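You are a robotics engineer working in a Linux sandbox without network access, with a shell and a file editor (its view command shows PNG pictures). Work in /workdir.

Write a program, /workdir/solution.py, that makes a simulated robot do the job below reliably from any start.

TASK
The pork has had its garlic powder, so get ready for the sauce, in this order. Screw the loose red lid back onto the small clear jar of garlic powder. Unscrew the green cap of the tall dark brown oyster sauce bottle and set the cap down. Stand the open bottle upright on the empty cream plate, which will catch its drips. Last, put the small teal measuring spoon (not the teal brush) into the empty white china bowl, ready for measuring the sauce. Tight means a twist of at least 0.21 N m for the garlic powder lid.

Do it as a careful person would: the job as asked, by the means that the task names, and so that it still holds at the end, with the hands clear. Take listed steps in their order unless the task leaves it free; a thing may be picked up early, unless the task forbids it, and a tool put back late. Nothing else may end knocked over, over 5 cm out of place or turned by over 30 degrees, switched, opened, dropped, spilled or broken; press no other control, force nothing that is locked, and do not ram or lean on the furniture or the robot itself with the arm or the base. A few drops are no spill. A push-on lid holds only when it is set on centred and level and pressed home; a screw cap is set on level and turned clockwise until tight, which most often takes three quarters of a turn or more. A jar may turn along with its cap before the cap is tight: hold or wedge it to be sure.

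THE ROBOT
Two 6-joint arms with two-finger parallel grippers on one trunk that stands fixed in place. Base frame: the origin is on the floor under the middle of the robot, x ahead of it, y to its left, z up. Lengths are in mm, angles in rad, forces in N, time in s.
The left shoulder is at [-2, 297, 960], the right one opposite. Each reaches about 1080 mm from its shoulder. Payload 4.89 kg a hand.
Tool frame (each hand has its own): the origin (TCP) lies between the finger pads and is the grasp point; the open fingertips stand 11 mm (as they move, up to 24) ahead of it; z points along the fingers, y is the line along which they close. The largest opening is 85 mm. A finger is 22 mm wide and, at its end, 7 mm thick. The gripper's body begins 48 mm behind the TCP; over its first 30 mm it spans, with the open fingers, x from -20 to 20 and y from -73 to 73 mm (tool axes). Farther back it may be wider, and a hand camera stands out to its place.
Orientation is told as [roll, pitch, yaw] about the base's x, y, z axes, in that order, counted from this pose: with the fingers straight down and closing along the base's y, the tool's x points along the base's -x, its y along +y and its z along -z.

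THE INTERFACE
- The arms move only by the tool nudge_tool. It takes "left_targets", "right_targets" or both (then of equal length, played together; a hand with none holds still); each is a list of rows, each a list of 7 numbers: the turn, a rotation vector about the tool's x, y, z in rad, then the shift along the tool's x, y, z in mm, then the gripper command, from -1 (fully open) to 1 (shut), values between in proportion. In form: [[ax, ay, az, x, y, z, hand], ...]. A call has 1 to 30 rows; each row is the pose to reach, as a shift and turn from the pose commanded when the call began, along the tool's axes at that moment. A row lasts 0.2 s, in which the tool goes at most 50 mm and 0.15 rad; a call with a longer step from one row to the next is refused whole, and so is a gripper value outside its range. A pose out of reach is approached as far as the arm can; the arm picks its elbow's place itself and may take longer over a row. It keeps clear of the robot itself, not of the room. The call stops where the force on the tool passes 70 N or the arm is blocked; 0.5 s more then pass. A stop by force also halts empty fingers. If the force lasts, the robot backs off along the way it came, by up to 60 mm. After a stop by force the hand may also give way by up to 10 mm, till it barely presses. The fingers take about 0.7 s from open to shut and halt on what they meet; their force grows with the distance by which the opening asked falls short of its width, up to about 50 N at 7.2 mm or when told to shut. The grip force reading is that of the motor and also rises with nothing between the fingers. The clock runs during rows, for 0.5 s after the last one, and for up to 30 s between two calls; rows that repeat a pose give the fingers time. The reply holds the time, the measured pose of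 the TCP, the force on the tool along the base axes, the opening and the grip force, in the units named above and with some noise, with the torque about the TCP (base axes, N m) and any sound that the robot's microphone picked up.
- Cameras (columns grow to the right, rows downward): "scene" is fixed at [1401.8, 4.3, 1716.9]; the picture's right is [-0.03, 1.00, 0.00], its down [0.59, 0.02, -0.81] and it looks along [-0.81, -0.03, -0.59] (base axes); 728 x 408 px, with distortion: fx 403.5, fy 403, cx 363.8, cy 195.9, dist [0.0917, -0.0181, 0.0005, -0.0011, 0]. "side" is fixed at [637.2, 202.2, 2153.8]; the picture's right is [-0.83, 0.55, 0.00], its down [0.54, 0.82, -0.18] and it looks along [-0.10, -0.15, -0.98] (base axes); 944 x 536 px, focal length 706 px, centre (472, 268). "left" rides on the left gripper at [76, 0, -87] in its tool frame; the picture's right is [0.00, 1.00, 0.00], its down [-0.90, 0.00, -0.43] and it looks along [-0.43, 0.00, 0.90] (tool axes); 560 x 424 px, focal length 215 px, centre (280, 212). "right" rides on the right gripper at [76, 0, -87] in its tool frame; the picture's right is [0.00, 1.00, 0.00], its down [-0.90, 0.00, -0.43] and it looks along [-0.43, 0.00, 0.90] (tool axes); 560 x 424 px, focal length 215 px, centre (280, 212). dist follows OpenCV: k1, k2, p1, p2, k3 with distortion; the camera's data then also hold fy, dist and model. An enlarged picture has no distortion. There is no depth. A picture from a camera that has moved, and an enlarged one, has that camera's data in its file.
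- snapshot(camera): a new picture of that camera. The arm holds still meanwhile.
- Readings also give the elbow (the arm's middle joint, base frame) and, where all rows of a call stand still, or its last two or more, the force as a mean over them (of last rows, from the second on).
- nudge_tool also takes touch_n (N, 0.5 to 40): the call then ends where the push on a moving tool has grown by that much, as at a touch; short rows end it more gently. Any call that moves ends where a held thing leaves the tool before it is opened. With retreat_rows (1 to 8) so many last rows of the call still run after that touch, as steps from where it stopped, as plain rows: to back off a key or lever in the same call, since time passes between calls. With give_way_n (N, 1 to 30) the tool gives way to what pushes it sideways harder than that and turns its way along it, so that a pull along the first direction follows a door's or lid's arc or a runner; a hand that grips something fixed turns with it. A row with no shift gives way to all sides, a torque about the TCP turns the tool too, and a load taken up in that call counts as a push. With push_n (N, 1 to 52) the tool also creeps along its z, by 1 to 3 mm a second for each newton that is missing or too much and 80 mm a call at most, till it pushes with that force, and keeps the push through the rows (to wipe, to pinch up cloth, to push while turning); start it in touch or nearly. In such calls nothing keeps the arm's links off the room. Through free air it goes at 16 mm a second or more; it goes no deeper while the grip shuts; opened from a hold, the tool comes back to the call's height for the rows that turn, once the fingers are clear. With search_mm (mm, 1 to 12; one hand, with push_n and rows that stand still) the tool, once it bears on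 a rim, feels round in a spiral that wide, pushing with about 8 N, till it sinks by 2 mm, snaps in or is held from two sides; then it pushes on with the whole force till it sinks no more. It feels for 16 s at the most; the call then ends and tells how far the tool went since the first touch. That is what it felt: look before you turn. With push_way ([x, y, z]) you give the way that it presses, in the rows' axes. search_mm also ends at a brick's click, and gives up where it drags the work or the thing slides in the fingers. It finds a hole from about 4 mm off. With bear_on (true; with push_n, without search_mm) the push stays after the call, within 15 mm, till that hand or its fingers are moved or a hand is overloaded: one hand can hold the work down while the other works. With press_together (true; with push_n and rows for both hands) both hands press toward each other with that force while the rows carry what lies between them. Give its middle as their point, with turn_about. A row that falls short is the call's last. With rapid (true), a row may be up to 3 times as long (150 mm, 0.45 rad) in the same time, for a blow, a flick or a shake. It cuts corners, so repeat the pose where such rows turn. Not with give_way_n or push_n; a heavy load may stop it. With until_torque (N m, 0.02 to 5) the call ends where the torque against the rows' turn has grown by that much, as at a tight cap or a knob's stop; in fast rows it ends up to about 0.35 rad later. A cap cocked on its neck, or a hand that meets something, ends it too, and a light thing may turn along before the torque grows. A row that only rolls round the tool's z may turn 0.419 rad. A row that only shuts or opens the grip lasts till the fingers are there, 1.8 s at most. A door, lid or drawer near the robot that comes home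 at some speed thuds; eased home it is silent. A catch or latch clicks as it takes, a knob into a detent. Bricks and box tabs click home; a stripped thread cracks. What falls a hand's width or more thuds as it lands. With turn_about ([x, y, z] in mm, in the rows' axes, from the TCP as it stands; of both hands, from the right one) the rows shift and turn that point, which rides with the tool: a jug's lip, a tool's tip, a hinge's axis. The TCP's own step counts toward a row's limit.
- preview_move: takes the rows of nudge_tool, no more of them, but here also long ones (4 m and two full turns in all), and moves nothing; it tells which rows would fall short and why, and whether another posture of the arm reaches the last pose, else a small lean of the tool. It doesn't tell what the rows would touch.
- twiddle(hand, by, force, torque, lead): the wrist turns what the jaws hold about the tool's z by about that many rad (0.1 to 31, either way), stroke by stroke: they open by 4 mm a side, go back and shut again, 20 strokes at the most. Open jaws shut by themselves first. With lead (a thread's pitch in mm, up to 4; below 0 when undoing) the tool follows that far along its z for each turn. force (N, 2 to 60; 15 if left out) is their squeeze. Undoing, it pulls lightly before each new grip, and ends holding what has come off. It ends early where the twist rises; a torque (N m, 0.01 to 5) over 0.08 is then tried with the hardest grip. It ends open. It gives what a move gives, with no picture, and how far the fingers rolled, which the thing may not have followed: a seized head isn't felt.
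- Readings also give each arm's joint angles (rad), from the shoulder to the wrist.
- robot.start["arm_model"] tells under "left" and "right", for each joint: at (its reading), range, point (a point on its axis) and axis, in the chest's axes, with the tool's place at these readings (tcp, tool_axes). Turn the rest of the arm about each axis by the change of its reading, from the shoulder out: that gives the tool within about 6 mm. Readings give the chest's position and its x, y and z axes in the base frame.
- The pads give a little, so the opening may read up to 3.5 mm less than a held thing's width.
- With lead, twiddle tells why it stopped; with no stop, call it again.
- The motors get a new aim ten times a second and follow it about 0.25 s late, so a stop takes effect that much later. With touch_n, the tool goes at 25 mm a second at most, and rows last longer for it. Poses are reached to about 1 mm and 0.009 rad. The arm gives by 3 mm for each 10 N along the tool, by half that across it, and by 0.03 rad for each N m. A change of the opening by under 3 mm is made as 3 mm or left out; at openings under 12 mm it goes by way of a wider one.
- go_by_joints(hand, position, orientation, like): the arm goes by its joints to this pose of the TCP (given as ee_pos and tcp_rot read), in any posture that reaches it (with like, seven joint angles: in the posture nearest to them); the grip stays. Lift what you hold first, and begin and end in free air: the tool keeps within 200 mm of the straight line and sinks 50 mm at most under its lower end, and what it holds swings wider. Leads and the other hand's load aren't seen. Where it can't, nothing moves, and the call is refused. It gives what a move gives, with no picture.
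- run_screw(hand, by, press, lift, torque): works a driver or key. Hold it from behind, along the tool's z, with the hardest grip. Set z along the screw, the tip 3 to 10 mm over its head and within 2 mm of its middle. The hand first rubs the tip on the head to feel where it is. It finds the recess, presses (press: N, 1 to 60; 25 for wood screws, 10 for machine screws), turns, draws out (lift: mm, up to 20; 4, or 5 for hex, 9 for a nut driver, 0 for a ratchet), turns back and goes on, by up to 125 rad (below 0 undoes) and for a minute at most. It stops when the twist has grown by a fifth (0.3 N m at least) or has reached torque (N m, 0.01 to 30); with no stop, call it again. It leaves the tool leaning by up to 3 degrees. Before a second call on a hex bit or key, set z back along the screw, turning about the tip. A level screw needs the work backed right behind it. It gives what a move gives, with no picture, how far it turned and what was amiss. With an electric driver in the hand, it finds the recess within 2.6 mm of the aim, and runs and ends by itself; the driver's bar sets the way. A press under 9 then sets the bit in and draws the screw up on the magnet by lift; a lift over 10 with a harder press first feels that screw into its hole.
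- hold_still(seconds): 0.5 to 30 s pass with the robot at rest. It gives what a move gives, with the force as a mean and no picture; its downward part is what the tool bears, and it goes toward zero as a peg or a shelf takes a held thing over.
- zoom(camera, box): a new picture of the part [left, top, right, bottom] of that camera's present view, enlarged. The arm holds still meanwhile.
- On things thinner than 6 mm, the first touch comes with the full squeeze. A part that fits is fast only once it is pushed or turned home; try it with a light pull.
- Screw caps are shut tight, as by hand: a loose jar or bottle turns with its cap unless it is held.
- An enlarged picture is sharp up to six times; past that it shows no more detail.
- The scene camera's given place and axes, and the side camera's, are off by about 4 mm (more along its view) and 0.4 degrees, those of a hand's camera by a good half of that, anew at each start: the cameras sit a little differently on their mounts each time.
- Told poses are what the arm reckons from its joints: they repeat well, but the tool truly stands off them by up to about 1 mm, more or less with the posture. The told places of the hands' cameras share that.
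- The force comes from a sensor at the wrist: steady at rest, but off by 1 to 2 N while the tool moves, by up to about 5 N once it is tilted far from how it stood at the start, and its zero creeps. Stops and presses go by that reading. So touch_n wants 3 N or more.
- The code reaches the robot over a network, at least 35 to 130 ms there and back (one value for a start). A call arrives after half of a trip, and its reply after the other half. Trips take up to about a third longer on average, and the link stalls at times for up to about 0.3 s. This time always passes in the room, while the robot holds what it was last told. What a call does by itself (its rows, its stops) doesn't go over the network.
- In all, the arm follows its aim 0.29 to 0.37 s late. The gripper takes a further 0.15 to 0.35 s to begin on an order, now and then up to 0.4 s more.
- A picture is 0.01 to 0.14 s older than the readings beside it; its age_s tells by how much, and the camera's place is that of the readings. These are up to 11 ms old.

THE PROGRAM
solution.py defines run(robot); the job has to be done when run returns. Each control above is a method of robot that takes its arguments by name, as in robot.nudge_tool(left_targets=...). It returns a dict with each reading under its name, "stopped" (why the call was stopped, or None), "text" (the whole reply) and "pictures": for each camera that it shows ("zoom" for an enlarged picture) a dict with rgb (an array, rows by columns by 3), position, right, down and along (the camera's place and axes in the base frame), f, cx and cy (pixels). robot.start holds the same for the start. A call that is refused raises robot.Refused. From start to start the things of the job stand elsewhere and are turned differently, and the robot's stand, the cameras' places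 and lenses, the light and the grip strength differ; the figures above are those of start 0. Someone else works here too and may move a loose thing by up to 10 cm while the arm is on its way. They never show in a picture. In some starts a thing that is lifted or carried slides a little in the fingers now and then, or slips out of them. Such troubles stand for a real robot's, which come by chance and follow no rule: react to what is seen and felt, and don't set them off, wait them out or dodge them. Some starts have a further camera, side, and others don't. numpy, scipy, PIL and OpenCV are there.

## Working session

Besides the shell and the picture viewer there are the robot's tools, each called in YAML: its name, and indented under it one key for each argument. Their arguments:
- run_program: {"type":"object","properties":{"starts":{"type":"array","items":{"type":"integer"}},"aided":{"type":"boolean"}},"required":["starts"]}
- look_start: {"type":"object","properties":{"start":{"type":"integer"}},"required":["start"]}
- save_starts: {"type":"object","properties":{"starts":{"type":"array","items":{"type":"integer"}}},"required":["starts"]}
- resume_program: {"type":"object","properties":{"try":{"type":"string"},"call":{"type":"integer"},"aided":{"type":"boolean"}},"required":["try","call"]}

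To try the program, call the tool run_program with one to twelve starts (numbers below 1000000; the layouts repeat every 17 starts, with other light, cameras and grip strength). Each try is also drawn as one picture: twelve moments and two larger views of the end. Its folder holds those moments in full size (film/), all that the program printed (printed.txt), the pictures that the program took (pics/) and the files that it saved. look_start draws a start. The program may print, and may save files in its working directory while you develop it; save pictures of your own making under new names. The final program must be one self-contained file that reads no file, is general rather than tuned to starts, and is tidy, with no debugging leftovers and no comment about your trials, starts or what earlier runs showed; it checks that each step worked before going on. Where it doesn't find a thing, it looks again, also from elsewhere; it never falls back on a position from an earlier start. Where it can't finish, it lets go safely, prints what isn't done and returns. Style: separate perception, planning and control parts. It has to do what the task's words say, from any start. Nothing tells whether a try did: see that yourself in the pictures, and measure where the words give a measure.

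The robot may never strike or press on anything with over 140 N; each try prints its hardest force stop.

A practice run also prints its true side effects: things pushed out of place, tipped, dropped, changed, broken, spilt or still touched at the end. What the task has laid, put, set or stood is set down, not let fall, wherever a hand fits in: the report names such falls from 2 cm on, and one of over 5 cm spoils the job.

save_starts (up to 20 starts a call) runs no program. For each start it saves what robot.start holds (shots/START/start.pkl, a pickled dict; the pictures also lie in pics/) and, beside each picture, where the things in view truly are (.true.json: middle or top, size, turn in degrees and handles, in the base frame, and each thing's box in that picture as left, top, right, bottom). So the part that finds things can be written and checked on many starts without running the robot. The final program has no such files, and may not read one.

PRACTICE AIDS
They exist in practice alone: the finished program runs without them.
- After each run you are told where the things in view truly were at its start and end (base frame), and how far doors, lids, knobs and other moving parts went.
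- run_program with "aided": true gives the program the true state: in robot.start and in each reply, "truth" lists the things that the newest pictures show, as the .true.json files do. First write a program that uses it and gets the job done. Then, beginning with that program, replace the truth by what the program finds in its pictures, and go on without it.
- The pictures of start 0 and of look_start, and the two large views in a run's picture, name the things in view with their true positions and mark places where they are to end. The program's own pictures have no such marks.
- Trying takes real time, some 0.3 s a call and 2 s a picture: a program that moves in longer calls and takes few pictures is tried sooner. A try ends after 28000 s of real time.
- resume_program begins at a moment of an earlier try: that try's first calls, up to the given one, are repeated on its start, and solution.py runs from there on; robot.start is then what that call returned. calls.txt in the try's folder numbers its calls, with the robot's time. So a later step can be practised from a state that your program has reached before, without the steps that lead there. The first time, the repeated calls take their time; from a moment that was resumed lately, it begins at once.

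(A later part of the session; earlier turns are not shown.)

```bash
cd /workdir; cat dev/parts/b_see.py | head -420
```

```text
# ======================================================================================
# Perception
# ======================================================================================

def redness(rgb):
    return 255 * (rgb[..., 0] - rgb[..., 1]) / (rgb[..., 0] + rgb[..., 1] + 20)


def greenness(rgb):
    return rgb[..., 1] - rgb[..., 0]


def whiteness(rgb):
    return rgb.min(axis=-1)


def tealness(rgb):
    cyan = np.minimum(rgb[..., 1], rgb[..., 2])
    return np.clip(((cyan - rgb[..., 0]) / (cyan + rgb[..., 0] + 40) - 0.06) / 0.12, 0, 1)


def meatiness(rgb):
    """Marks the pink pork, the purple onion and the green scallion."""
    red, green, blue = np.moveaxis(rgb, -1, 0)
    pink = (red > 1.1 * green) & (red < 1.6 * green) & (blue > 0.93 * green) & (red > 130)
    return 1.0 * (pink | ((green > 1.1 * red) & (green > 1.4 * blue) & (green > 110)))


def gaudiness(rgb):
    return rgb.max(axis=-1) - rgb.min(axis=-1)


class Look:
    """How a thing shows: a colour that falls by some contrast at the outline of a stack of rings.

    rings are (height, radius), the plainest first; inside is the colour's range within the outline;
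    bleed is how many pixels the colour spreads past it; usual is the share of it that mostly shows.
    """

    def __init__(self, colour, contrast, inside, rings, squareness=2.0, foot=COUNTER, bleed=0.0, usual=0.9):
        self.colour, self.contrast, self.inside = colour, contrast, inside
        self.foot, self.bleed, self.usual = foot, bleed, usual
        self.top, self.radius = rings[0]
        self.round = squareness == 2.0
        around = heading(np.arange(96) * np.pi / 48)
        around /= np.sum(np.abs(around) ** squareness, axis=1, keepdims=True) ** (1 / squareness)
        self.points = np.concatenate([np.c_[radius * around, np.full(96, z)] for z, radius in rings])


def lid_look(foot):
    return Look(redness, 35, (80, 256), [(16, 30.8), (14.8, 32.1), (0, 32.1)], foot=foot, bleed=1.1)


def cap_look(foot):
    return Look(greenness, 15, (12, 75), [(14, 19.9), (13.2, 20.4), (0.3, 20.4)], foot=foot)


def first_looks():
    """The things as they are at the start; the shut bottle is known by its cap."""
    return {
        "lid": lid_look(COUNTER),
        "bottle": cap_look(CAP_FOOT),
        "jar": Look(whiteness, 40, (50, 256), [(83.4, 33.0), (112, 26.0), (3, 33.0)], squareness=3.17),
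        "plate": Look(whiteness, 45, (110, 256), [(20, 100.3), (0, 60.0)]),
        "bowl": Look(whiteness, 35, (90, 256), [(87, 81.8), (60, 75.3), (30, 68.2), (0, 42.0)], usual=0.7),
    }


class View:
    """A picture with its camera; mount is a shift and small turn that corrects the camera's place."""

    def __init__(self, picture, mount=None):
        self.mount = np.zeros(6) if mount is None else mount
        self.rgb = np.asarray(picture["rgb"], np.float32)[..., :3]
        self.position = np.array(picture["position"], float)
        self.axes = np.stack([picture[name] for name in ("right", "down", "along")], axis=1).astype(float)
        self.focal = np.array([picture["f"], picture.get("fy") or picture["f"]], float)
        self.centre = np.array([picture["cx"], picture["cy"]], float) - 0.5
        self.lens = np.zeros(5) if picture.get("dist") is None else np.array(picture["dist"], float)
        self.hidden = np.zeros(self.rgb.shape[:2], np.uint8)
        self.tints = {}

    def project(self, points, mount=None):
        mount = self.mount if mount is None else mount
        local = (np.asarray(points, float) - self.position) @ self.axes - mount[:3]
        local = local - np.cross(mount[3:], local)
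        flat = local[..., :2] / np.maximum(local[..., 2:], 1.0)
        if self.lens.any():
            x, y = flat[..., 0], flat[..., 1]
            r2 = np.minimum(x * x + y * y, 3.0)
            k1, k2, p1, p2, k3 = self.lens[:5]
            gain = 1 + r2 * (k1 + r2 * (k2 + r2 * k3))
            flat = np.stack([x * gain + 2 * p1 * x * y + p2 * (r2 + 2 * x * x),
                             y * gain + p1 * (r2 + 2 * y * y) + 2 * p2 * x * y], axis=-1)
        return flat * self.focal + self.centre

    def scale(self, point):
        """Pixels per mm at a point."""
        return self.focal[0] / max((point - self.position) @ self.axes[:, 2], 1.0)

    def sample(self, colour, pixels):
        """A colour's strength at a table of pixels; nan where the picture does not show them."""
        if colour not in self.tints:
            self.tints[colour] = np.where(self.hidden, np.nan, colour(self.rgb)).astype(np.float32)
        pixels = np.clip(pixels, -9, 9999).astype(np.float32)
        return cv2.remap(self.tints[colour], pixels[..., 0], pixels[..., 1], cv2.INTER_LINEAR,
                         borderMode=cv2.BORDER_CONSTANT, borderValue=np.nan)

    def hide_fingers(self, pose, opening):
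        """Leave out the part of a hand camera's picture that its own gripper covers."""
        spheres = hand_spheres(opening)
        spheres = spheres[(spheres[:, 2] > -75) & (spheres[:, 0] < 40)]
        centres = pose[:3] + spheres[:, :3] @ tool_axes(pose).T
        for pixel, centre, radius in zip(self.project(centres), centres, spheres[:, 3]):
            cv2.circle(self.hidden, tuple(int(value) for value in pixel), int(radius * self.scale(centre)), 1, -1)

    def from_above(self, colour, grid, z):
        """A colour's strength over a grid of places at one height."""
        return self.sample(colour, self.project(np.dstack([grid, np.full(grid.shape[:2], z)])))


class Trace:
    """The edges that one view shows near a thing's expected outline."""

    COUNT = 90

    def __init__(self, view, look, pose, reach):
        self.view, self.scale = view, view.scale(placed(np.array([0.0, 0.0, look.top]), pose))
        self.points, self.normals = self.outline(look, pose)
        pixels = view.project(placed(self.points, pose))
        step = max(0.4, 0.12 * self.scale)
        half = int(max(reach * self.scale, 2.0) / step) + 6
        offsets = step * np.arange(-half, half + 1)
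        lines = pixels[:, None] + offsets[None, :, None] * self.normals[:, None]
        along = 1.5 * step * self.normals[:, None, ::-1] * (1, -1)
        profile = np.mean([view.sample(look.colour, lines + side * along) for side in (-1, 0, 1)], axis=0)
        self.visible = np.isfinite(profile[:, half - 6:half + 7]).all(axis=1)
        fall = -ndimage.gaussian_filter1d(profile, 2.0, axis=1, order=1, truncate=2.5)
        fall = np.nan_to_num(fall)[:, 5:-5] * (1 - 0.4 * (offsets[5:-5] / offsets[-1]) ** 2)
        rows, peak = np.arange(self.COUNT), np.argmax(fall[:, 1:-1], axis=1) + 1
        before, top, after = (fall[rows, peak + side] for side in (-1, 0, 1))
        between = np.clip(0.5 * (before - after) / np.minimum(before - 2 * top + after, -1e-6), -1, 1)
        self.edges = pixels + (offsets[peak + 5] + step * between - look.bleed)[:, None] * self.normals
        self.found = self.visible & (np.nan_to_num(profile[rows, peak] - profile[rows, peak + 10]) > look.contrast)

    def outline(self, look, pose):
        """Evenly spaced points of the thing that lie on its outline, with outward directions."""
        pixels = self.view.project(placed(look.points, pose))
        hull = cv2.convexHull(pixels.astype(np.float32), returnPoints=False)[:, 0]
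        hull = np.r_[hull, hull[0]]
        sides = np.diff(pixels[hull], axis=0)
        ends = np.r_[0.0, np.cumsum(np.linalg.norm(sides, axis=1) + 1e-9)]
        marks = (np.arange(self.COUNT) + 0.5) * ends[-1] / self.COUNT
        points = np.stack([np.interp(marks, ends, look.points[hull, axis]) for axis in range(3)], axis=1)
        return points, unit(sides[np.searchsorted(ends, marks) - 1, ::-1] * (1, -1))

    def misfit(self, pose, mount=None):
        """How far each found edge lies off the outline, in units of what is to be expected."""
        pixels = self.view.project(placed(self.points[self.found], pose), mount)
        off = np.sum((self.edges[self.found] - pixels) * self.normals[self.found], axis=1)
        return off / (0.35 + 0.15 * self.scale)


def softened(misfit):
    """Residuals whose squares grow only slowly, so that stray edges count little."""
    return np.sign(misfit) * np.sqrt(np.log1p(misfit ** 2))


class Fit:
    """A thing's pose as fitted to its outline in one view."""

    def __init__(self, view, look, guess, reach, freedom=None):
        if freedom is None:
            freedom = np.array([100.0, 100.0, 0.0, 0.0, 0.0, 0.0 if look.round else 3.0])
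        self.pose, free = guess.copy(), freedom > 0
        for share in (1.0, 0.6, 0.3, 0.15):
            self.trace = Trace(view, look, self.pose, max(reach * share, 1.2))
            if self.trace.found.sum() < 12:
                break
            slack = max(1.0, 0.25 * reach * share * self.trace.scale / (0.35 + 0.15 * self.trace.scale))
            self.pose[free] = optimize.least_squares(
                self.residuals, self.pose[free], args=(guess, freedom, slack if share > 0.2 else 1.0),
                x_scale=np.array([1, 1, 1, 0.03, 0.03, 0.1])[free], ftol=1e-4, max_nfev=15).x
        agreeing = np.sum(np.abs(self.trace.misfit(self.pose)) < 2.5)
        self.support = agreeing / Trace.COUNT / look.usual
        face = placed(look.points[:96:4] * np.array([0.3, 0.55, 0.8])[:, None, None] ** (1, 1, 0), self.pose)
        colours = view.sample(look.colour, view.project(face))
        low, high = look.inside
        if np.sum((colours > low) & (colours < high)) < 0.6 * np.isfinite(colours).sum():
            self.support = 0.0

    def residuals(self, values, guess, freedom, slack):
        pose, free = self.pose.copy(), freedom > 0
        pose[free] = values
        return np.r_[softened(self.trace.misfit(pose) / slack), (values - guess[free]) / freedom[free]]


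def place_grid(low, high, step):
    return np.stack(np.meshgrid(np.arange(low[0], high[0], step), np.arange(low[1], high[1], step),
                                indexing="ij"), axis=-1)


def peaks(scores, grid, spacing, count):
    """The places of a map's highest separate peaks."""
    cells = np.argwhere((scores == ndimage.maximum_filter(scores, spacing)) & (scores > 0))
    cells = cells[np.argsort(-scores[tuple(cells.T)])[:count]]
    return [grid[tuple(cell)] for cell in cells]


def ring_scores(view, look, grid, step):
    """For each place, how much of a ring of the thing's size shows its colour's fall."""
    colour = view.from_above(look.colour, grid, look.foot + look.top)
    fitting = (colour > look.inside[0]) & (colour < look.inside[1])
    scores = np.zeros(colour.shape)
    for direction in heading(np.arange(20) * np.pi / 10):
        inner, outer = (tuple(np.round(-direction * (look.radius + gap) / step).astype(int)) for gap in (-7, 9))
        fall = np.roll(colour, inner, (0, 1)) - np.roll(colour, outer, (0, 1))
        scores += np.roll(fitting, inner, (0, 1)) * np.clip(np.nan_to_num(fall) / look.contrast, 0, 1.0) / 20
    return ndimage.gaussian_filter(scores, 1.0)


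def fit_anew(view, look, xy, reach):
    """The best fit near a place, for a thing whose turn is not known."""
    yaws = [0.0] if look.round else [0.0, np.pi / 6, np.pi / 3]
    return max((Fit(view, look, make_pose(xy, look.foot, yaw), reach) for yaw in yaws), key=lambda fit: fit.support)


def candidates(look, views, low=WORK_AREA[0], high=WORK_AREA[1], count=5):
    """Places that the views agree may hold a thing, as (support, xy), the best first."""
    step, margin = 4.0, look.radius + 12
    grid = place_grid(np.subtract(low, margin), np.add(high, margin), step)
    inside = np.all((grid >= low) & (grid <= high), axis=-1)
    scores = sum(ring_scores(view, look, grid, step) ** 2 for view in views) * inside
    found = []
    for xy in peaks(scores, grid, 9, count):
        fits = [fit for fit in (fit_anew(view, look, xy, 12.0) for view in views)
                if fit.support > 0.3 and distance(fit.pose, xy) < 18]
        if fits:
            weights = [(fit.support * fit.trace.scale) ** 2 for fit in fits]
            found.append((sum(fit.support ** 2 for fit in fits),
                          np.average([fit.pose[:2] for fit in fits], axis=0, weights=weights)))
    return sorted(found, key=lambda candidate: -candidate[0])


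def spoon_probes():
    """Groups of points, each with whether it lies on the spoon; x runs from head to handle's end."""
    along = np.linspace(-28, 60, 12)
    half_width, height = np.interp(along, [-34, 65], [4.5, 7.0]), np.interp(along, [-34, 65], [12.0, 3.0])
    rim = heading(np.arange(12) * np.pi / 6)

    def head(margin, directions):
        return np.c_[(SPOON_HEAD_RADIUS + margin) * directions + (SPOON_HEAD, 0), np.full(len(directions), 12.0)]

    def handle(margin):
        return np.concatenate([np.c_[along, side * (half_width + margin), height] for side in (-1, 1)])

    return [(head(-4.0, rim), True), (handle(-3.5), True), (head(6.0, rim[rim[:, 0] < 0.6]), False),
            (handle(6.0), False), (np.array([(72.0, 0.0, 3.0), (80.0, 0.0, 3.0)]), False)]


def spoon_match(view, poses):
    """For each pose, how well the view shows a teal spoon lying there, from 0 to 1."""
    match, axes = np.ones(len(poses)), tool_axes(poses) @ FINGERS_DOWN
    for probes, on_spoon in spoon_probes():
        points = poses[:, None, :3] + np.einsum("nij,kj->nki", axes, probes)
        teal = view.sample(tealness, view.project(points))
        teal = np.nan_to_num(teal, nan=0.4 if on_spoon else 0.1).mean(axis=1)
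        match *= teal if on_spoon else (1 - teal) ** 2
    return match


def fit_spoon(view, guess, reach):
    """The spoon's best pose near a guess, as (match, pose)."""
    steps = np.array([(x, y, 0, 0, 0, turn / 45) for x, y, turn in itertools.product(range(-3, 4), repeat=3)])
    pose = guess
    for share in (0.33, 0.16, 0.08):
        poses = pose + steps * max(reach * share, 1.0)
        match = spoon_match(view, poses)
        weights = np.exp((match - match.max()) / 0.03)
        pose = weights @ poses / weights.sum()
    return float(match.max()), pose


def spoon_candidates(views):
    """Poses in which the views show the spoon, as (support, pose), the best first."""
    head = Look(tealness, 0.5, (0.3, 2.0), [(12.0, SPOON_HEAD_RADIUS)])
    grid = place_grid(*WORK_AREA, 4.0)
    yaws, found = np.arange(72) * np.pi / 36, []
    for xy in peaks(sum(ring_scores(view, head, grid, 4.0) ** 2 for view in views), grid, 9, 8):
        poses = np.array([make_pose(xy - SPOON_HEAD * heading(yaw), COUNTER, yaw) for yaw in yaws])
        guess = poses[np.argmax(sum(spoon_match(view, poses) for view in views))]
        fits = [(*fit_spoon(view, guess, 12.0), view.scale(guess[:3])) for view in views]
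        _, pose, _ = max(fits, key=lambda fit: fit[0] ** 2 * fit[2])
        found.append((sum(match ** 2 for match, _, _ in fits), pose))
    return sorted(found, key=lambda candidate: -candidate[0])


def find_pork_bowl(views):
    """The big bowl's place: roughly from the heap in it, then from its faint rim."""
    step = 6.0
    grid = place_grid(np.subtract(WORK_AREA[0], 170), WORK_AREA[1], step)
    out = np.linalg.norm(place_grid((-156, -156), (157, 157), step), axis=-1)
    heap, around = out < 118, (out > 130) & (out < 156)
    kernel = (heap / heap.sum() - 0.5 * around / around.sum()).astype(np.float32)
    scores = 0.0
    for view in views:
        meat = np.nan_to_num(view.from_above(meatiness, grid, COUNTER + 105))
        meat = cv2.morphologyEx(meat, cv2.MORPH_CLOSE, np.ones((5, 5)))
        scores += np.maximum(cv2.filter2D(meat, -1, kernel), 0) ** 2
    if scores.max() < 0.15:
        return None
    xy = peaks(scores, grid, 9, 1)[0]
    rim = Look(whiteness, 12, (-1, 256), [(PORK_BOWL_HEIGHT, PORK_BOWL_RADIUS)], usual=1.0)
    fits = [Fit(view, rim, make_pose(xy, COUNTER), 20.0) for view in views]
    weights = [1e-3] + [(fit.support > 0.4) * (fit.support * fit.trace.scale) ** 2 for fit in fits]
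    return np.average([xy] + [fit.pose[:2] for fit in fits], axis=0, weights=weights)


def find_brush(views, spoon):
    """Where the views agree that something teal stands up from the counter."""
    grid = place_grid(np.subtract(WORK_AREA[0], 60), WORK_AREA[1], 3.0)
    scores = 0.0
    for height in (70, 90, 110):
        votes = 0.0
        for view in views:
            teal = view.from_above(tealness, grid, COUNTER + height)
            near = ndimage.maximum_filter(np.nan_to_num(teal), 5) > 0.9
            votes += 1.0 * near - 0.6 * (np.isfinite(teal) & ~near)
        scores += ndimage.maximum_filter(np.maximum(votes - 1.0, 0), 9)
    scores *= (scores > 0.7) & (np.linalg.norm(grid - spoon[:2], axis=-1) > 100)
    return next(iter(peaks(ndimage.gaussian_filter(scores, 2.0), grid, 25, 1)), None)


def find_band(views, near, foot, reach=130.0):
    """An upright bottle's place, by the green band round its neck; None if it does not show."""
    grid = place_grid(near - reach, near + reach, 2.0)
    scores = 0.0
    for view in views:
        facing = np.arctan2(*np.moveaxis(view.position[:2] - grid, -1, 0)[::-1])

        def green(rise, radius, turns):
            level = np.full(facing.shape, foot + BAND_LEVEL + rise)
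            points = [np.dstack([grid + radius * heading(facing + turn), level]) for turn in turns]
            return np.mean([np.abs(view.sample(greenness, view.project(row)) - 55) < 43 for row in points], axis=0)

        turns = np.linspace(-1.1, 1.1, 7)
        scores += (green(0, BAND_RADIUS, turns) * (1 - green(-22, 29, turns)) * (1 - green(24, 21, turns[2:5]))
                   * (1 - green(0, BAND_RADIUS + 9, (-1.6, 1.6)))) ** 2
    scores = ndimage.gaussian_filter(scores, 1.5)
    return peaks(scores, grid, 9, 1)[0] if scores.max() > 0.3 else None


def teal_area(view, xy, z, inner, outer):
    """How many square mm of teal show in a level ring round a place."""
    grid = place_grid(xy - outer, xy + outer, 2.0)
    out = np.linalg.norm(grid - xy, axis=-1)
    return 4.0 * np.sum((view.from_above(tealness, grid, z) > 0.7) & (out >= inner) & (out <= outer))


def is_bare(view, xy, radius):
    """Whether a view shows nothing coloured on the counter round a place."""
    colours = view.from_above(gaudiness, place_grid(xy - radius, xy + radius, 3.0), COUNTER)
    return np.mean(colours < 75) > 0.97


def calibrate(series, mount):
    """The camera mount that makes each series of fits of one thing agree, and the things' poses."""
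    spread = np.array([3.0, 3.0, 3.0, 0.004, 0.004, 0.004])

    def poses(values):
        changes = values[6:].reshape(-1, 3)
        return [fits[-1].pose + (x, y, 0, 0, 0, 0.02 * turn) for fits, (x, y, turn) in zip(series, changes)]

    def residuals(values, slack):
        misfits = [0.35 * softened(fit.trace.misfit(pose, values[:6] * spread) / slack)
                   for fits, pose in zip(series, poses(values)) for fit in fits]
        return np.concatenate([values[:6], 0.02 * values[6:], *misfits])

    values = np.r_[mount / spread, np.zeros(3 * len(series))]
    for slack in (15.0, 2.0):
        values = optimize.least_squares(residuals, values, args=(slack,)).x
    return values[:6] * spread, poses(values)


class Sight:
    """Takes pictures and keeps the things' places up to date."""

    SURE = 0.6

    def __init__(self, link):
        self.link, self.looks, self.places = link, first_looks(), {}
        self.mount, self.series = np.zeros(6), []
        pictures = link.readings["pictures"]
        self.fixed = [camera for camera in ("scene", "side") if camera in pictures]
        self.overviews = [self.view(camera, pictures[camera]) for camera in ("left", "right") if camera in pictures]
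        self.first_view, self.first_pose = self.take("right"), link.pose("right")

    def view(self, camera, picture):
        view = View(picture, self.mount if camera == "right" else None)
        if camera in ("left", "right"):
            view.hide_fingers(self.link.pose(camera), self.link.gap(camera))
        return view

    def take(self, camera):
        return self.view(camera, self.link.call("snapshot", camera=camera)["pictures"][camera])

    def take_all(self):
        return [self.take(camera) for camera in ["right"] + self.fixed]

    def close_up(self, point, radius):
        """An enlarged view of the right camera round a point, or its whole view."""
        pose, lens = self.link.pose("right"), copy.copy(self.first_view)
        turn = tool_axes(pose) @ tool_axes(self.first_pose).T
        lens.position, lens.axes = pose[:3] + turn @ (lens.position - self.first_pose[:3]), turn @ lens.axes
        size = np.array(lens.hidden.shape[::-1], float)
        half = max(radius * lens.scale(point), size[1] / 12) * size / size[1]
        if half[1] > 0.4 * size[1]:
            return self.take("right")
        middle = np.clip(lens.project(point), half, size - half)
```

```bash
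cd /workdir; sed -n 420,480p dev/parts/b_see.py; cat dev/parts/c_plan.py
```

```text
        middle = np.clip(lens.project(point), half, size - half)
        box = [int(value) for value in np.r_[middle - half, middle + half]]
        return self.view("right", self.link.call("zoom", camera="right", box=box)["pictures"]["zoom"])

    def find(self, name, views, near=None):
        """Note where the views show a thing, if they do, anywhere or near a place."""
        area = WORK_AREA if near is None else (near - 130, near + 130)
        found = candidates(self.looks[name], views, *area, count=5 if near is None else 2)
        if not found or found[0][0] < self.SURE:
            return False
        if near is None or distance(found[0][1], near) > 12:
            self.places[name] = found[0][1]
        return True

    def watch(self):
        """Take new pictures and follow whatever has been moved."""
        views = self.take_all()
        for name in self.looks:
            self.find(name, views, self.places.get(name))
        return views

    def measure(self, name, calibrating=False):
        """A thing's pose from an enlarged view of its known place; None if it is not there."""
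        look, xy = self.looks[name], self.places[name]
        view = self.close_up(np.r_[xy, look.foot + look.top], look.radius + 24)
        rough = fit_anew(view, look, xy, 14.0)
        fit = Fit(view, look, rough.pose, 4.0, np.array([99, 99, 6, 0, 0, 0 if look.round else 1.0]))
        if fit.support < self.SURE:
            return None
        if abs(fit.pose[2] - look.foot) < 9:
            fit.pose[2] = look.foot
            fit.pose[:2] = optimize.least_squares(
                lambda xy: softened(fit.trace.misfit(np.r_[xy, fit.pose[2:]]) / 6), rough.pose[:2]).x
            if calibrating:
                self.learn(look, fit)
        self.places[name] = fit.pose[:2].copy()
        return fit.pose

    def learn(self, look, fit):
        """Refine the right camera's mount by one more fit, unless the thing has moved meanwhile."""
        earlier = [fits for known, fits in self.series[-1:] if known is look and distance(fits[-1].pose, fit.pose) < 16]
        if earlier:
            earlier[0].append(fit)
        else:
            self.series.append((look, [fit]))
        self.mount[:], poses = calibrate([fits for _, fits in self.series], self.mount)
        fit.pose = poses[-1]

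    def held(self, look, hold):
        """How a round thing now lies in the right hand, given how it lay; None if it does not show."""
        tool = self.link.pose("right")
        expected = hold.thing(tool)
        view = self.close_up(raised(expected, look.top / 2)[:3], look.radius + 20)
        loose = Fit(view, look, expected, 10.0, np.array([20, 20, 6, 0.15, 0.15, 0]))
        if loose.support < 0.4:
            return None
        change = loose.pose - expected
        if abs(change[2]) > 1.5 or np.linalg.norm(change[3:5]) > 0.05:
            return Hold(tool, loose.pose)
        return Hold(tool, Fit(view, look, np.r_[loose.pose[:2], expected[2:]], 3.0).pose)

# ======================================================================================
# Planning
# ======================================================================================

def disc_spheres(radius, height):
    ring = (radius - height / 2) * heading(np.arange(12) * np.pi / 6)
    return np.c_[ring, np.full(12, height / 2), np.full(12, height / 2 + 1)]


LID_SPHERES = disc_spheres(LID_RADIUS, LID_HEIGHT)
CAP_SPHERES = disc_spheres(CAP_RADIUS, CAP_HEIGHT)
BOTTLE_SPHERES = np.r_[disc_spheres(42.0, 16.0), [(0, 0, z, 43) for z in range(45, 270, 25)]]
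SPOON_SPHERES = np.array([(SPOON_HEAD, 0, 10, 16)] + [(x, 0, 5, 8) for x in range(-30, 62, 10)], float)


class ArmModel:
    """Where an arm's links lie for given tool poses, elbow up and wrist as at the start."""

    LINK_RADIUS = 44.0
    ROLL_LIMIT = 2.9

    def __init__(self, model, chest):
        points = np.array(model["point"], float) + chest
        normal, wrist_axis = np.array(model["axis"][1]), np.array(model["axis"][5])

        def span(a, b):
            return np.linalg.norm(np.cross(points[b] - points[a], normal))

        self.base = points[0]
        self.upper, self.fore = span(1, 3), span(3, 4)
        self.fore_offset = (points[4] - self.base) @ normal
        self.wrist_offset = (points[5] - self.base) @ normal
        self.wrist_length = abs((points[6] - points[5]) @ wrist_axis)
        self.tool_length = (np.array(model["tcp"]) + chest - points[5]) @ np.array(model["tool_axes"][2])

    def azimuth(self, wrist):
        out = wrist[..., :2] - self.base[:2]
        sine = self.wrist_offset / np.maximum(np.linalg.norm(out, axis=-1), 150.0)
        return np.arctan2(out[..., 1], out[..., 0]) - np.arcsin(sine)

    def links(self, poses, axes):
        """Points along wrist and forearm for each pose, and whether the pose is within reach."""
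        along = axes[:, :, 2]
        wrist3 = poses[:, :3] - self.tool_length * along
        azimuth = self.azimuth(wrist3)
        forward = np.c_[heading(azimuth), np.zeros(len(poses))]
        normal = np.c_[heading(azimuth + np.pi / 2), np.zeros(len(poses))]
        across = np.cross(along, normal)
        wrist2 = wrist3 - self.wrist_length * unit(across)
        wrist1 = wrist2 + (self.fore_offset - self.wrist_offset) * normal
        out, up = np.sum((wrist1 - self.base) * forward, axis=1), wrist1[:, 2] - self.base[2]
        span = np.hypot(out, up)
        cosine = (self.upper ** 2 + span ** 2 - self.fore ** 2) / (2 * self.upper * span)
        rise = (np.arctan2(up, out) + np.arccos(np.clip(cosine, -1, 1)))[:, None]
        elbow = (self.base + self.fore_offset * normal
                 + self.upper * (np.cos(rise) * forward + np.sin(rise) * (0.0, 0.0, 1.0)))
        points = [wrist3 + (wrist2 - wrist3) * share for share in np.arange(0.25, 1.3, 0.25)]
        points += [wrist2 + (wrist1 - wrist2) * share for share in np.arange(0.2, 1.3, 0.2)]
        points += [wrist1 + (elbow - wrist1) * share for share in np.arange(0.1, 0.8, 0.1)]
        reachable = ((span < self.upper + self.fore - 9) & (span > 230) & (out > 60)
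                     & (np.linalg.norm(across, axis=1) > 0.3)
                     & (np.abs(poses[:, 5] - azimuth) < self.ROLL_LIMIT))
        return np.stack(points, axis=1), reachable


class Planner:
    """Chooses poses and routes for one arm that keep it clear of the things on the counter."""

    UNREACHABLE = -1000.0
    ROOMY = 15.0

    def __init__(self, model, chest, places):
        self.arm = ArmModel(model, chest)
        self.places = places

    def room(self, centres, radii, ignore=()):
        """The distance of each sphere from the nearest known solid."""
        room = np.full(centres.shape[:-1], np.inf)
        height = centres[..., 2] - COUNTER
        for name, stack in SOLIDS.items():
            place = self.places.get(name)
            if place is None or name in ignore:
                continue
            out = np.hypot(centres[..., 0] - place[0], centres[..., 1] - place[1])
            for foot, top, outer, inner in stack:
                beside = np.maximum(out - outer, inner - out) if inner else out - outer
                beyond = np.maximum(foot - height, height - top)
                outside = np.hypot(np.maximum(beside, 0), np.maximum(beyond, 0))
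                room = np.minimum(room, outside + np.minimum(np.maximum(beside, beyond), 0))
        return room - radii

    def clearance(self, poses, opening, load=None, ignore=()):
        """The least room round hand, load and arm at each pose."""
        poses = np.atleast_2d(poses)
        axes = tool_axes(poses)
        spheres = hand_spheres(opening) if load is None else np.r_[hand_spheres(opening), load]
        centres = poses[:, None, :3] + np.einsum("nij,kj->nki", axes, spheres[:, :3])
        links, reachable = self.arm.links(poses, axes)
        room = np.minimum(self.room(centres, spheres[:, 3], ignore).min(axis=1),
                          self.room(links, self.arm.LINK_RADIUS).min(axis=1))
        room = np.minimum(room, links[:, :, 2].min(axis=1) - self.arm.LINK_RADIUS - COUNTER - 30)
        return np.where(reachable, room, self.UNREACHABLE)

    def path_clearance(self, waypoints, opening, load=None, ignore=()):
        legs = [poses_between(a, b, 12.0, 0.12) for a, b in zip(waypoints, waypoints[1:])]
        return float(self.clearance(np.concatenate(legs), opening, load, ignore).min())

    def best(self, options, opening, load=None, ignore=(), enough=ROOMY):
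        """Of (cost, waypoints) options the cheapest with enough room, else the roomiest."""
        roomiest = (self.UNREACHABLE, None)
        for _, waypoints in sorted(options, key=lambda option: option[0]):
            if self.clearance(np.array(waypoints[1:]), opening, load, ignore).min() <= roomiest[0]:
                continue
            room = self.path_clearance(waypoints, opening, load, ignore)
            if room >= enough:
                return waypoints
            if room > roomiest[0]:
                roomiest = (room, waypoints)
        return roomiest[1] if roomiest[0] > 0 else None

    def route(self, start, goal, opening, load=None, ignore=()):
        """Waypoints after start that lead to goal, as low and as short as there is room for."""
        ends = self.clearance([start, goal], opening, load, ignore)
        if ends[1] == self.UNREACHABLE:
            return None
        enough = min([self.ROOMY] + [room - 1.0 for room in ends if room > self.UNREACHABLE])
        options = [(0.0, [start, goal])] if abs(goal[2] - start[2]) < 60 or load is None else []
        level = max(start[2], goal[2])
        detours = [np.zeros(2)] + [reach * heading(angle) for reach in (50, 110, 190)
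                                   for angle in np.arange(8) * np.pi / 4]
        for rise in (0, 40, 100, 180, 260):
            first, last = raised(start, level + rise - start[2]), raised(goal, level + rise - goal[2])
            for detour, share in itertools.product(detours, (0.5, 0.0, 1.0)):
                via = first + share * (last - first)
                via[:2] = (first[:2] + last[:2]) / 2 + detour
                cost = 1 + 2.5 * rise + np.linalg.norm(detour) + 60 * abs(share - 0.5)
                options.append((cost, [start, first, via, last, goal]))
                if load is None:
                    via = np.r_[via[:2], (start[2] + goal[2]) / 2 + rise, via[3:]]
                    options.append((cost + 30, [start, via, goal]))
        waypoints = self.best(options, opening, load, ignore, enough)
        return None if waypoints is None else waypoints[1:]

    def yaws(self, xy):
        """Spins of a downward tool that the wrist allows over a place."""
        middle = float(self.arm.azimuth(np.asarray(xy, float)))
        return middle + np.arange(-2.8, 2.81, 0.1)

    def descent(self, xy, top, bottom, opening, near_yaw, load=None, ignore=(), enough=25.0):
        """The upper and lower pose of a straight way down over a place."""
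        options = [(abs(yaw - near_yaw), [make_pose(xy, top, yaw), make_pose(xy, bottom, yaw)])
                   for yaw in self.yaws(xy)]
        return self.best(options, opening, load, ignore, enough)

    def viewpoint(self, xy, stations, opening, near_yaw, load=None):
        """A downward pose by a place; stations are (height, way to the place on the camera's side)."""
        options = []
        for rank, (z, ahead) in enumerate(stations):
            for yaw in self.yaws(xy)[::2]:
                pose = make_pose(xy + ahead * heading(yaw), z, yaw)
                options.append((abs(yaw - near_yaw) + 2.0 * rank, [pose, pose]))
        found = self.best(options, opening, load, enough=22.0)
        return None if found is None else found[0]

    def outlook(self, xy, z, back=0.0, load=None):
        """A pose that looks out over a place from the arm's side, leaning if it lies far off."""
        azimuth = float(self.arm.azimuth(np.asarray(xy, float)))
        options = []
        for rise, lean, further in itertools.product((0, 60, 130), (0.25, 0.4, 0.6), (0, 50, 110)):
            pose = make_pose(xy - (back + further) * heading(azimuth), z + rise, azimuth,
                             lean_toward(heading(azimuth), lean))
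            options.append((rise + 150 * lean + further, [pose, pose]))
        found = self.best(options, 85, load, enough=25.0)
        return None if found is None else found[0]

    def half_turn(self, xy, heights, near_yaw):
        """Two poses over a place, half a turn apart, with room for the turn between them."""
        options = [(abs(yaw - near_yaw) + 3.0 * rank, [make_pose(xy, z, yaw + turn), make_pose(xy, z, yaw)])
                   for rank, z in enumerate(heights) for yaw in self.yaws(xy)[::2] for turn in (-2.9, 2.9)]
        options = [option for option in options if self.clearance(option[1][0], 85)[0] > 0]
        return self.best(options, 85, enough=20.0)

    def stroke(self, xy, z, opening, longest, ignore):
        """The widest range of spins (low, high) with room for the hand over a lid."""
        yaws = self.yaws(xy)
        room = self.clearance([make_pose(xy, z, yaw) for yaw in yaws], opening, ignore=ignore)
        for margin, least in ((14.0, 1.2), (9.0, 0.7), (5.0, 0.4), (1.0, 0.2)):
            labels, count = ndimage.label(room >= margin)
            runs = [yaws[labels == label] for label in range(1, count + 1)]
            widest = max(runs, key=len, default=[0.0])
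            if widest[-1] - widest[0] >= least:
                middle, half = (widest[0] + widest[-1]) / 2, min(longest, widest[-1] - widest[0]) / 2
                return middle - half, middle + half
        return None

    def side_grasp(self, xy, z, later):
        """The way in to a bottle from the side, camera below, in a grasp that also reaches a later place."""
        azimuth = float(self.arm.azimuth(xy))
        options = []
        for turn in np.arange(-0.8, 0.81, 0.1):
            grasp = make_pose(xy, z, azimuth + turn, lean_toward(heading(azimuth + turn), 1.13))
            if self.clearance(np.r_[later, z + 35, grasp[3:]], 85, ignore=("bottle",))[0] > 0:
                options.append((abs(turn - 0.1), [drawn_back(grasp, 110), grasp]))
        return self.best(options, 85, ignore=("bottle",), enough=20.0)

    def spoon_grasp(self, spoon, opening, near_yaw):
        """The way in to the spoon's handle, leaning as little as reach and neighbours allow."""
        leans = [np.zeros(2)] + [lean_toward(heading(angle), size) for size in (0.1, 0.2, 0.3, 0.42, 0.55)
                                 for angle in np.arange(16) * np.pi / 8]
        middle = float(self.arm.azimuth(spoon[:2]))
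        options = []
        for lean, along, flip in itertools.product(leans, (-18.0, -4.0), (0.0, np.pi)):
            yaw = middle + wrapped(spoon[5] + flip - middle)
            tips = make_pose(placed(np.array([along, 0.0, 0.0]), spoon), COUNTER + 6, yaw, lean)
            grasp = drawn_back(tips, fingertip_reach(0))
            sideways = abs(lean @ heading(yaw))
            cost = np.linalg.norm(lean) + sideways + 0.01 * (along + 18) + 0.05 * abs(yaw - near_yaw)
            options.append((cost, [drawn_back(grasp, 75), grasp]))
        return self.best(options, opening, enough=14.0)

    def spoon_release(self, bowl, hold, near_yaw):
        """The way down into the bowl, head first, the handle rising toward the wall."""
        options = []
        for yaw, tilt, roll in itertools.product(np.arange(24) * np.pi / 12, (0.4, 0.3, 0.15), (0, -0.25, 0.25)):
            spoon = make_pose(bowl + 10 * heading(yaw), COUNTER + BOWL_FLOOR + 49 * np.sin(tilt) - 4, yaw,
                              lean_toward(heading(yaw), tilt) + roll * heading(yaw))
            low = hold.tool(spoon, float(self.arm.azimuth(bowl)))
            cost = 3 * (0.4 - tilt) + 2 * abs(roll) + 0.1 * abs(low[5] - near_yaw) + np.linalg.norm(low[3:5])
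            options.append((cost, [raised(low, BOWL_RIM + 12), low]))
        return self.best(options, 24, enough=10.0)
```

```bash
cd /workdir; cat dev/parts/e_job.py
```

```text
# ======================================================================================
# The steps of the job
# ======================================================================================

class Bench:
    """The hands and the sight, with the ways of looking that all steps share."""

    PARK = make_pose((380, 380), 1330)
    LOOKOUTS = [make_pose((590, -130), 1310), make_pose((480, -20), 1330, 0.5),
                make_pose((620, -330), 1290, 0.0, (0.0, -0.3)), make_pose((560, -60), 1290, 0.6, (0.17, -0.25))]

    def __init__(self, robot):
        self.link = Link(robot)
        self.sight = Sight(self.link)
        self.places = self.sight.places
        chest = np.array(robot.start["chest position"], float)
        self.left, self.right = (Hand(self.link, side, Planner(robot.start["arm_model"][side], chest, self.places))
                                 for side in ("left", "right"))
        self.free_place = None

    def survey(self):
        """Find the things from above, from further lookouts while any is missing."""
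        self.left.travel(self.PARK)
        views = self.sight.overviews
        for lookout in self.LOOKOUTS:
            self.right.travel(lookout)
            views += self.sight.take_all()
            missing = [name for name in self.sight.looks if name not in self.places and not self.sight.find(name, views)]
            self.places["pork bowl"] = find_pork_bowl(views)
            if not missing and self.places["pork bowl"] is not None:
                return

    def search(self, name):
        """Look for a thing that is not where it was: from here, then from the lookouts."""
        views = self.sight.take_all()
        for lookout in self.LOOKOUTS:
            if self.sight.find(name, views):
                return
            self.right.travel(lookout)
            views = self.sight.take_all() + views[:1]
        if not self.sight.find(name, views):
            raise Setback(f"the {name} is nowhere to be seen")

    def locate(self, name, viewpoint, calibrating=False):
        """A thing's pose, measured from the pose that viewpoint gives for its place."""
        for _ in range(3):
            if name in self.places:
                before = self.places[name]
                self.right.travel(viewpoint(before))
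                pose = self.sight.measure(name, calibrating)
                if pose is not None:
                    return pose
            self.search(name)
        raise Setback(f"the {name} does not show clearly")

    def confirm(self, name, within):
        """Measure a thing once more from where the hand is; it must not have moved."""
        before = self.places[name]
        pose = self.sight.measure(name)
        if pose is None or distance(pose, before) > within:
            raise Setback(f"the {name} is no longer where it was")
        return pose

    def pick_disc(self, name, spheres, depth, turn):
        """Pick up the lid or the cap where it lies, with the TCP so far over its foot."""
        hand, radius = self.right, self.sight.looks[name].radius
        hand.release(min(85.0, 2 * radius + 24))
        thing = self.locate(name, lambda xy: hand.plan.viewpoint(
            xy, [(1030, 0), (1100, 0), (1200, 0), (1260, -40)], hand.gap, hand.told[5]))
        way = hand.plan.descent(thing[:2], thing[2] + depth + 45, thing[2] + depth, hand.gap, hand.told[5] + turn)
        if way is None:
            raise Setback(f"no room for the hand at the {name}")
        hand.travel(way[0])
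        thing = self.confirm(name, 6.0)
        if hand.feel(make_pose(thing, thing[2] + depth, hand.told[5]), 5.0):
            raise Setback(f"the fingers touched something beside the {name}")
        hand.grip(0)
        if abs(hand.gap - 2 * radius) > 6:
            raise Setback(f"the fingers missed the {name}")
        hand.take(thing, spheres)
        hand.go(raised(hand.told, 22), 20.0)


class JarClosing:
    """Sets the lid on the jar and screws it tight."""

    GRASP_DEPTH = 20.0
    LOOSE_OPENING = 77.0
    SNUG, TIGHT, ENOUGH = 0.18, 0.33, 0.26
    GIVE = 0.3

    def __init__(self, bench):
        self.bench, self.hand, self.sight = bench, bench.right, bench.sight
        self.look = self.sight.looks["lid"]
        self.seated, self.turned, self.tries = False, 0.0, 0

    def __call__(self):
        if not self.seated:
            if self.hand.hold is None:
                self.pick_lid()
            self.seat_lid()
        self.tighten()

    def pick_lid(self):
        bench, hand = self.bench, self.hand
        self.sight.looks["lid"] = self.look
        if sum(len(fits) for _, fits in self.sight.series) < 3:
            self.calibrate()
        self.sight.watch()
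        self.tries += 1
        bench.pick_disc("lid", LID_SPHERES, self.GRASP_DEPTH, 1.1 * (self.tries - 1))
        bench.free_place = bench.places.pop("lid")
        del self.sight.looks["lid"]

    def calibrate(self):
        """Learn the right camera's mount from the lid, seen from high up and from opposite sides."""
        bench, hand = self.bench, self.hand
        lid = bench.locate("lid", lambda xy: hand.plan.viewpoint(xy, [(1200, 0), (1260, 0), (1260, -60)], 85, 0.0), True)
        for pose in hand.plan.half_turn(lid[:2], [1030, 1090, 1150, 1240], 0.3) or []:
            hand.travel(pose)
            if self.sight.measure("lid", True) is None:
                self.sight.series.clear()
                raise Setback("the lid is no longer where it was")

    def check_lid(self):
        """Measure how the lid lies in the hand; returns how far it has shifted there."""
        hand = self.hand
        hold = self.sight.held(self.look, hand.hold) if hand.gap > 50 else None
        if hold is None:
            raise Setback("the lid does not lie well in the hand")
        shift, hand.hold = np.linalg.norm(hold.foot - hand.hold.foot), hold
        return shift

    def spins(self):
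        span = self.hand.plan.stroke(self.bench.places["jar"], LID_HOME + self.GRASP_DEPTH, self.LOOSE_OPENING,
                                     2.6, ignore=("jar",))
        if span is None:
            raise Setback("no room to turn the lid")
        return span

    def seat_lid(self):
        bench, hand = self.bench, self.hand
        stations = [(JAR_RIM + rise, ahead) for rise, ahead in ((49, 66), (49, 40), (94, 66), (154, 66), (230, 40))]
        jar = bench.locate("jar", lambda xy: hand.plan.viewpoint(xy, stations, hand.gap, self.spins()[1], hand.load), True)
        self.check_lid()
        low, high = self.spins()
        yaw = float(np.clip(hand.told[5], min(low + 0.4, high), high))
        hand.travel(hand.hold.level(jar, JAR_RIM + 12, yaw), 25.0)
        aim, step, last = jar[:2].copy(), 1.0, np.zeros(2)
        for _ in range(9):
            self.check_lid()
            hand.settle(hand.hold.level(aim, JAR_RIM + 4, yaw), 0.25)
            hand.rest()
            free_force, free_torque = hand.force, hand.torque
            if not hand.feel(hand.hold.level(aim, LID_HOME - 4, yaw)):
                raise Setback("there is no jar under the lid")
            if hand.hold.thing(hand.pose)[2] < JAR_RIM - 6:
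                bench.places["jar"], self.seated, self.turned = aim, True, 0.0
                return
            hand.rest(raised(hand.told, -8 * self.GIVE))
            toward = self.contact_side(hand.force - free_force, hand.torque - free_torque)
            step *= 0.6 if toward @ last < -0.3 else 1.2
            aim, last = aim + step * toward, toward
            hand.go(hand.hold.level(aim - step * toward, JAR_RIM + 4, yaw), 5.0)
        raise Setback("the lid does not sink onto the jar's neck")

    def contact_side(self, force, torque):
        """The level direction from the lid's middle to where it bears on the rim."""
        tool = self.hand.pose
        torque = 1000 * torque - np.cross(self.hand.hold.thing(tool)[:3] - tool[:3], force)
        return unit([-torque[1], torque[0]])

    def pressed(self, yaw, push):
        """The pose that turns the lid to a spin and presses the jar to the counter."""
        return self.hand.hold.level(self.bench.places["jar"], self.foot - self.GIVE * push, yaw)

    def regrip(self, yaw):
        """Let the lid go, turn back and take it again."""
        hand, xy = self.hand, self.bench.places["jar"]
        if hand.hold is not None:
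            hand.go(self.pressed(hand.told[5], 0.0), 8.0)
            hand.release(self.LOOSE_OPENING)
        hand.go(make_pose(xy, LID_HOME + self.GRASP_DEPTH + 2, hand.told[5]), 8.0)
        hand.settle(make_pose(xy, LID_HOME + self.GRASP_DEPTH + 2, yaw))
        hand.grip(0)
        if abs(hand.gap - 2 * LID_RADIUS) > 5:
            raise Setback("the fingers missed the lid on the jar")
        hand.take(make_pose(xy, self.foot), LID_SPHERES)

    def tighten(self):
        hand = self.hand
        low, high = self.spins()
        self.foot = hand.hold.thing(hand.pose)[2]
        hand.rest()
        self.idle_twist = hand.torque[2]
        while self.turned < 4 * np.pi:
            if hand.told[5] < low + 0.3:
                self.regrip(high)
            start = hand.told[5]
            hand.go(self.pressed(start, 30.0), 5.0)
            yaws = np.linspace(start, low, int((start - low) / 0.1) + 2)[1:]
            stopped = hand.play([self.pressed(yaw, 30.0) for yaw in yaws], until_torque=self.SNUG)
            self.turned += start - hand.told[5]
            if stopped and self.wring(low, high):
                return self.finish()
        raise Setback("the lid does not get tight")

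    def wring(self, low, high):
        """Turn on in small steps till the twist shows that the lid is tight."""
        hand, twists = self.hand, []
        if hand.told[5] < low + 0.15:
            self.regrip(high)
        for push in (34, 34, 34, 42, 42, 42, 42):
            hand.go(self.pressed(hand.told[5], push), 5.0)
            hand.rest(self.pressed(hand.told[5] - 0.06, push))
            self.turned += 0.06
            twists.append(hand.torque[2] - self.idle_twist)
            if twists[-1] > self.TIGHT:
                return True
        return np.median(twists[-3:]) > self.ENOUGH

    def finish(self):
        hand = self.hand
        hand.go(self.pressed(hand.told[5], 0.0), 5.0)
        hand.release(85)
        hand.go(raised(hand.told, 45), 20.0)
        self.sight.looks["jar"] = lid_look(LID_HOME)
        self.bench.confirm("jar", 10.0)


class BottleWork:
    """Opens the bottle, held by the left hand, and stands it on the plate."""

    GRASP_HEIGHT = 186.0
    CAP_DEPTH = 21.0
    CAP_OPENING = 58.0
    LEAD = 3.3

    def __init__(self, bench):
        self.bench, self.left, self.right, self.sight = bench, bench.left, bench.right, bench.sight
        self.places = bench.places

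    def locate_cap(self):
        stations = [(CAP_FOOT + 63, ahead) for ahead in (-30, -60, -90)]
        plan = self.right.plan
        return self.bench.locate("bottle", lambda xy: plan.viewpoint(xy, stations, 85, float(plan.arm.azimuth(xy))))

    def grasp(self, bottle, confirm):
        """Take the upright bottle, which has a pose, from the side."""
        hand = self.left
        way = hand.plan.side_grasp(bottle[:2], bottle[2] + self.GRASP_HEIGHT, self.places["plate"])
        if way is None:
            raise Setback("no room for the left hand at the bottle")
        hand.release(85)
        hand.travel(way[0])
        confirm()
        if hand.feel(way[1], 6.0, 5.0):
            raise Setback("the fingers touched something on the way to the bottle")
        hand.grip(0)
        if not 58 < hand.gap < 78:
            raise Setback("the fingers missed the bottle")
        hand.take(bottle, BOTTLE_SPHERES)

    def cap_spins(self, xy):
        return self.right.plan.stroke(xy, CAP_FOOT + self.CAP_DEPTH + 35, self.CAP_OPENING, 3.0, ignore=("bottle",))

    def carry(self, xy, rise):
        """Lift the bottle and take it over a place."""
        hand = self.left
        foot = hand.hold.thing(hand.told)
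        hand.go(raised(hand.told, COUNTER + rise - foot[2]), 12.0)
        hand.travel(shifted(hand.told, np.r_[xy - foot[:2], 0.0]), 18.0, ignore=("bottle", "plate"))
        self.places["bottle"] = np.array(xy)

    def lower(self, floor):
        """Lower the bottle till it stands; it must be on the floor that is expected."""
        hand = self.left
        touched = hand.feel(raised(hand.told, floor - 8 - hand.hold.thing(hand.told)[2]), 5.0, 3.0)
        if not touched or hand.hold.thing(hand.pose)[2] > floor + 9:
            raise Setback("the bottle did not come to stand where it should")

    def bring_in_reach(self):
        """Shift the bottle toward the free place if the right hand cannot get at its cap."""
        here = self.places["bottle"]
        if self.cap_spins(here) is not None:
            return
        places = [here + way * heading(angle) for way in range(20, 200, 15) for angle in np.arange(24) * np.pi / 12]
        toward = unit(self.bench.free_place - here)
        for xy in places:
            centres = BOTTLE_SPHERES[:, :3] + np.r_[xy, COUNTER]
            if (unit(xy - here) @ toward > 0.5 and self.cap_spins(xy + 8 * unit(here - xy)) is not None
                    and self.left.plan.room(centres, BOTTLE_SPHERES[:, 3], ("bottle",)).min() > 18):
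                self.carry(xy, 10.0)
                return self.lower(COUNTER)
        raise Setback("the cap is out of the right hand's reach")

    def unscrew(self):
        hand = self.right
        self.sight.watch()
        if self.left.hold is None:
            cap = self.locate_cap()
            self.grasp(make_pose(cap, COUNTER), lambda: self.bench.confirm("bottle", 4.0))
        self.bring_in_reach()
        cap = self.locate_cap()
        low, high = self.cap_spins(cap[:2])
        grasp = make_pose(cap, CAP_FOOT + self.CAP_DEPTH, low)
        hand.travel(raised(grasp, 35))
        hand.release(self.CAP_OPENING)
        hand.settle(raised(grasp, 28))
        if hand.feel(grasp, 6.0):
            raise Setback("the fingers touched the cap from above")
        for _ in range(7):
            hand.grip(0)
            if abs(hand.gap - 2 * CAP_RADIUS) > 6:
                raise Setback("the fingers missed the cap")
            hand.go(raised(spun(grasp, high - low), self.LEAD * (high - low) / (2 * np.pi)), turn_step=0.12)
            if not hand.feel(raised(hand.told, 24), 6.0, 3.0):
                hand.take(raised(make_pose(hand.pose, hand.pose[2]), -self.CAP_DEPTH), CAP_SPHERES)
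                del self.sight.looks["bottle"]
                return
            hand.grip(self.CAP_OPENING)
            grasp[2] = min(grasp[2] + 1.0, CAP_FOOT + self.CAP_DEPTH + 2)
            hand.settle(grasp)
        raise Setback("the cap does not come off")

    def set_cap_down(self):
        hand = self.right
        depth = hand.hold.foot[2]
        way = hand.plan.descent(self.bench.free_place, COUNTER + depth + 25, COUNTER + depth, self.CAP_OPENING,
                                float(hand.plan.arm.azimuth(self.bench.free_place)), hand.load)
        if way is None:
            raise Setback("no room to set the cap down")
        hand.travel(way[0], 30.0)
        if not hand.feel(raised(way[1], -8), 4.0, 3.0):
            raise Setback("the cap did not reach the counter")
        hand.release(self.CAP_OPENING)
        hand.go(raised(hand.told, 50), 20.0)
        self.sight.looks["cap"], self.places["cap"] = cap_look(COUNTER), self.bench.free_place
        hand.grip(85)
        self.bench.confirm("cap", 25.0)

    def stand_on_plate(self):
        bench, hand = self.bench, self.left
        plate = bench.locate("plate", lambda xy: self.right.plan.outlook(xy, 1300, 270))
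        self.carry(plate[:2], PLATE_RIM + 10)
        self.lower(COUNTER + PLATE_FLOOR)
        hand.release(85)
        hand.go(drawn_back(hand.told, 115), 20.0)
        views = self.sight.take_all()
        bottle = find_band(views, plate[:2], COUNTER + PLATE_FLOOR)
        if bottle is None or distance(bottle, plate) > 22:
            raise Setback("the bottle does not show on the plate")
        hand.travel(bench.PARK)


class SpoonPlacing:
    """Puts the measuring spoon into the bowl."""

    OPENING = 26.0

    def __init__(self, bench):
        self.bench, self.hand, self.sight = bench, bench.right, bench.sight

    def __call__(self):
        if self.hand.hold is None:
            self.pick(self.locate())
        self.put()

    def locate(self):
        bench, hand = self.bench, self.hand
        views = self.sight.overviews
        for _, guess in spoon_candidates(views)[:3]:
            hand.travel(hand.plan.outlook(guess[:2], 1110))
            fresh = self.sight.watch()
            found = spoon_candidates(fresh[:1])
            if found and found[0][0] > 0.2:
                match, spoon = fit_spoon(self.sight.close_up(found[0][1][:3], 90), found[0][1], 9.0)
                if match > 0.4:
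                    bench.places["brush"] = find_brush(views[:3] + fresh, spoon)
                    return spoon
        raise Setback("the spoon is nowhere to be seen")

    def pick(self, spoon):
        hand = self.hand
        way = hand.plan.spoon_grasp(spoon, self.OPENING, hand.told[5])
        if way is None:
            raise Setback("no room for the hand at the spoon")
        hand.release(self.OPENING)
        hand.travel(way[0])
        match, again = fit_spoon(self.sight.close_up(spoon[:3], 90), spoon, 6.0)
        if match < 0.2:
            raise Setback("the spoon is no longer where it was")
        hand.settle(drawn_back(way[1], 25))
        hand.feel(drawn_back(way[1], -10), 4.0, 3.0)
        hand.grip(0)
        if not 4 < hand.gap < 16:
            raise Setback("the fingers missed the spoon")
        hand.take(spoon, SPOON_SPHERES)
        hand.go(way[0], 15.0)

    def put(self):
        bench, hand = self.bench, self.hand
        way = hand.plan.spoon_release(bench.places["bowl"], hand.hold, hand.told[5])
        if way is None:
            raise Setback("no room for the hand in the bowl")
        hand.travel(way[0], 25.0)
        bowl = bench.confirm("bowl", 12.0)
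        way = hand.plan.spoon_release(bowl[:2], hand.hold, hand.told[5])
        hand.travel(way[0], 25.0)
        hand.feel(raised(way[1], -6), 3.5, 3.0)
        hand.release(self.OPENING)
        hand.go(raised(hand.told, 110), 20.0)
        hand.grip(85)
        hand.travel(hand.plan.outlook(bowl[:2], 1150))
        view = self.sight.take("right")
        if teal_area(view, bowl[:2], COUNTER + 40, 0, 80) < 700:
            raise Setback("the spoon does not show in the bowl")


def run(robot):
    bench = Bench(robot)
    bottle = BottleWork(bench)
    bench.survey()
    for step in (JarClosing(bench), bottle.unscrew, bottle.set_cap_down, bottle.stand_on_plate, SpoonPlacing(bench)):
        step()
    bench.right.travel(bench.LOOKOUTS[0])
```

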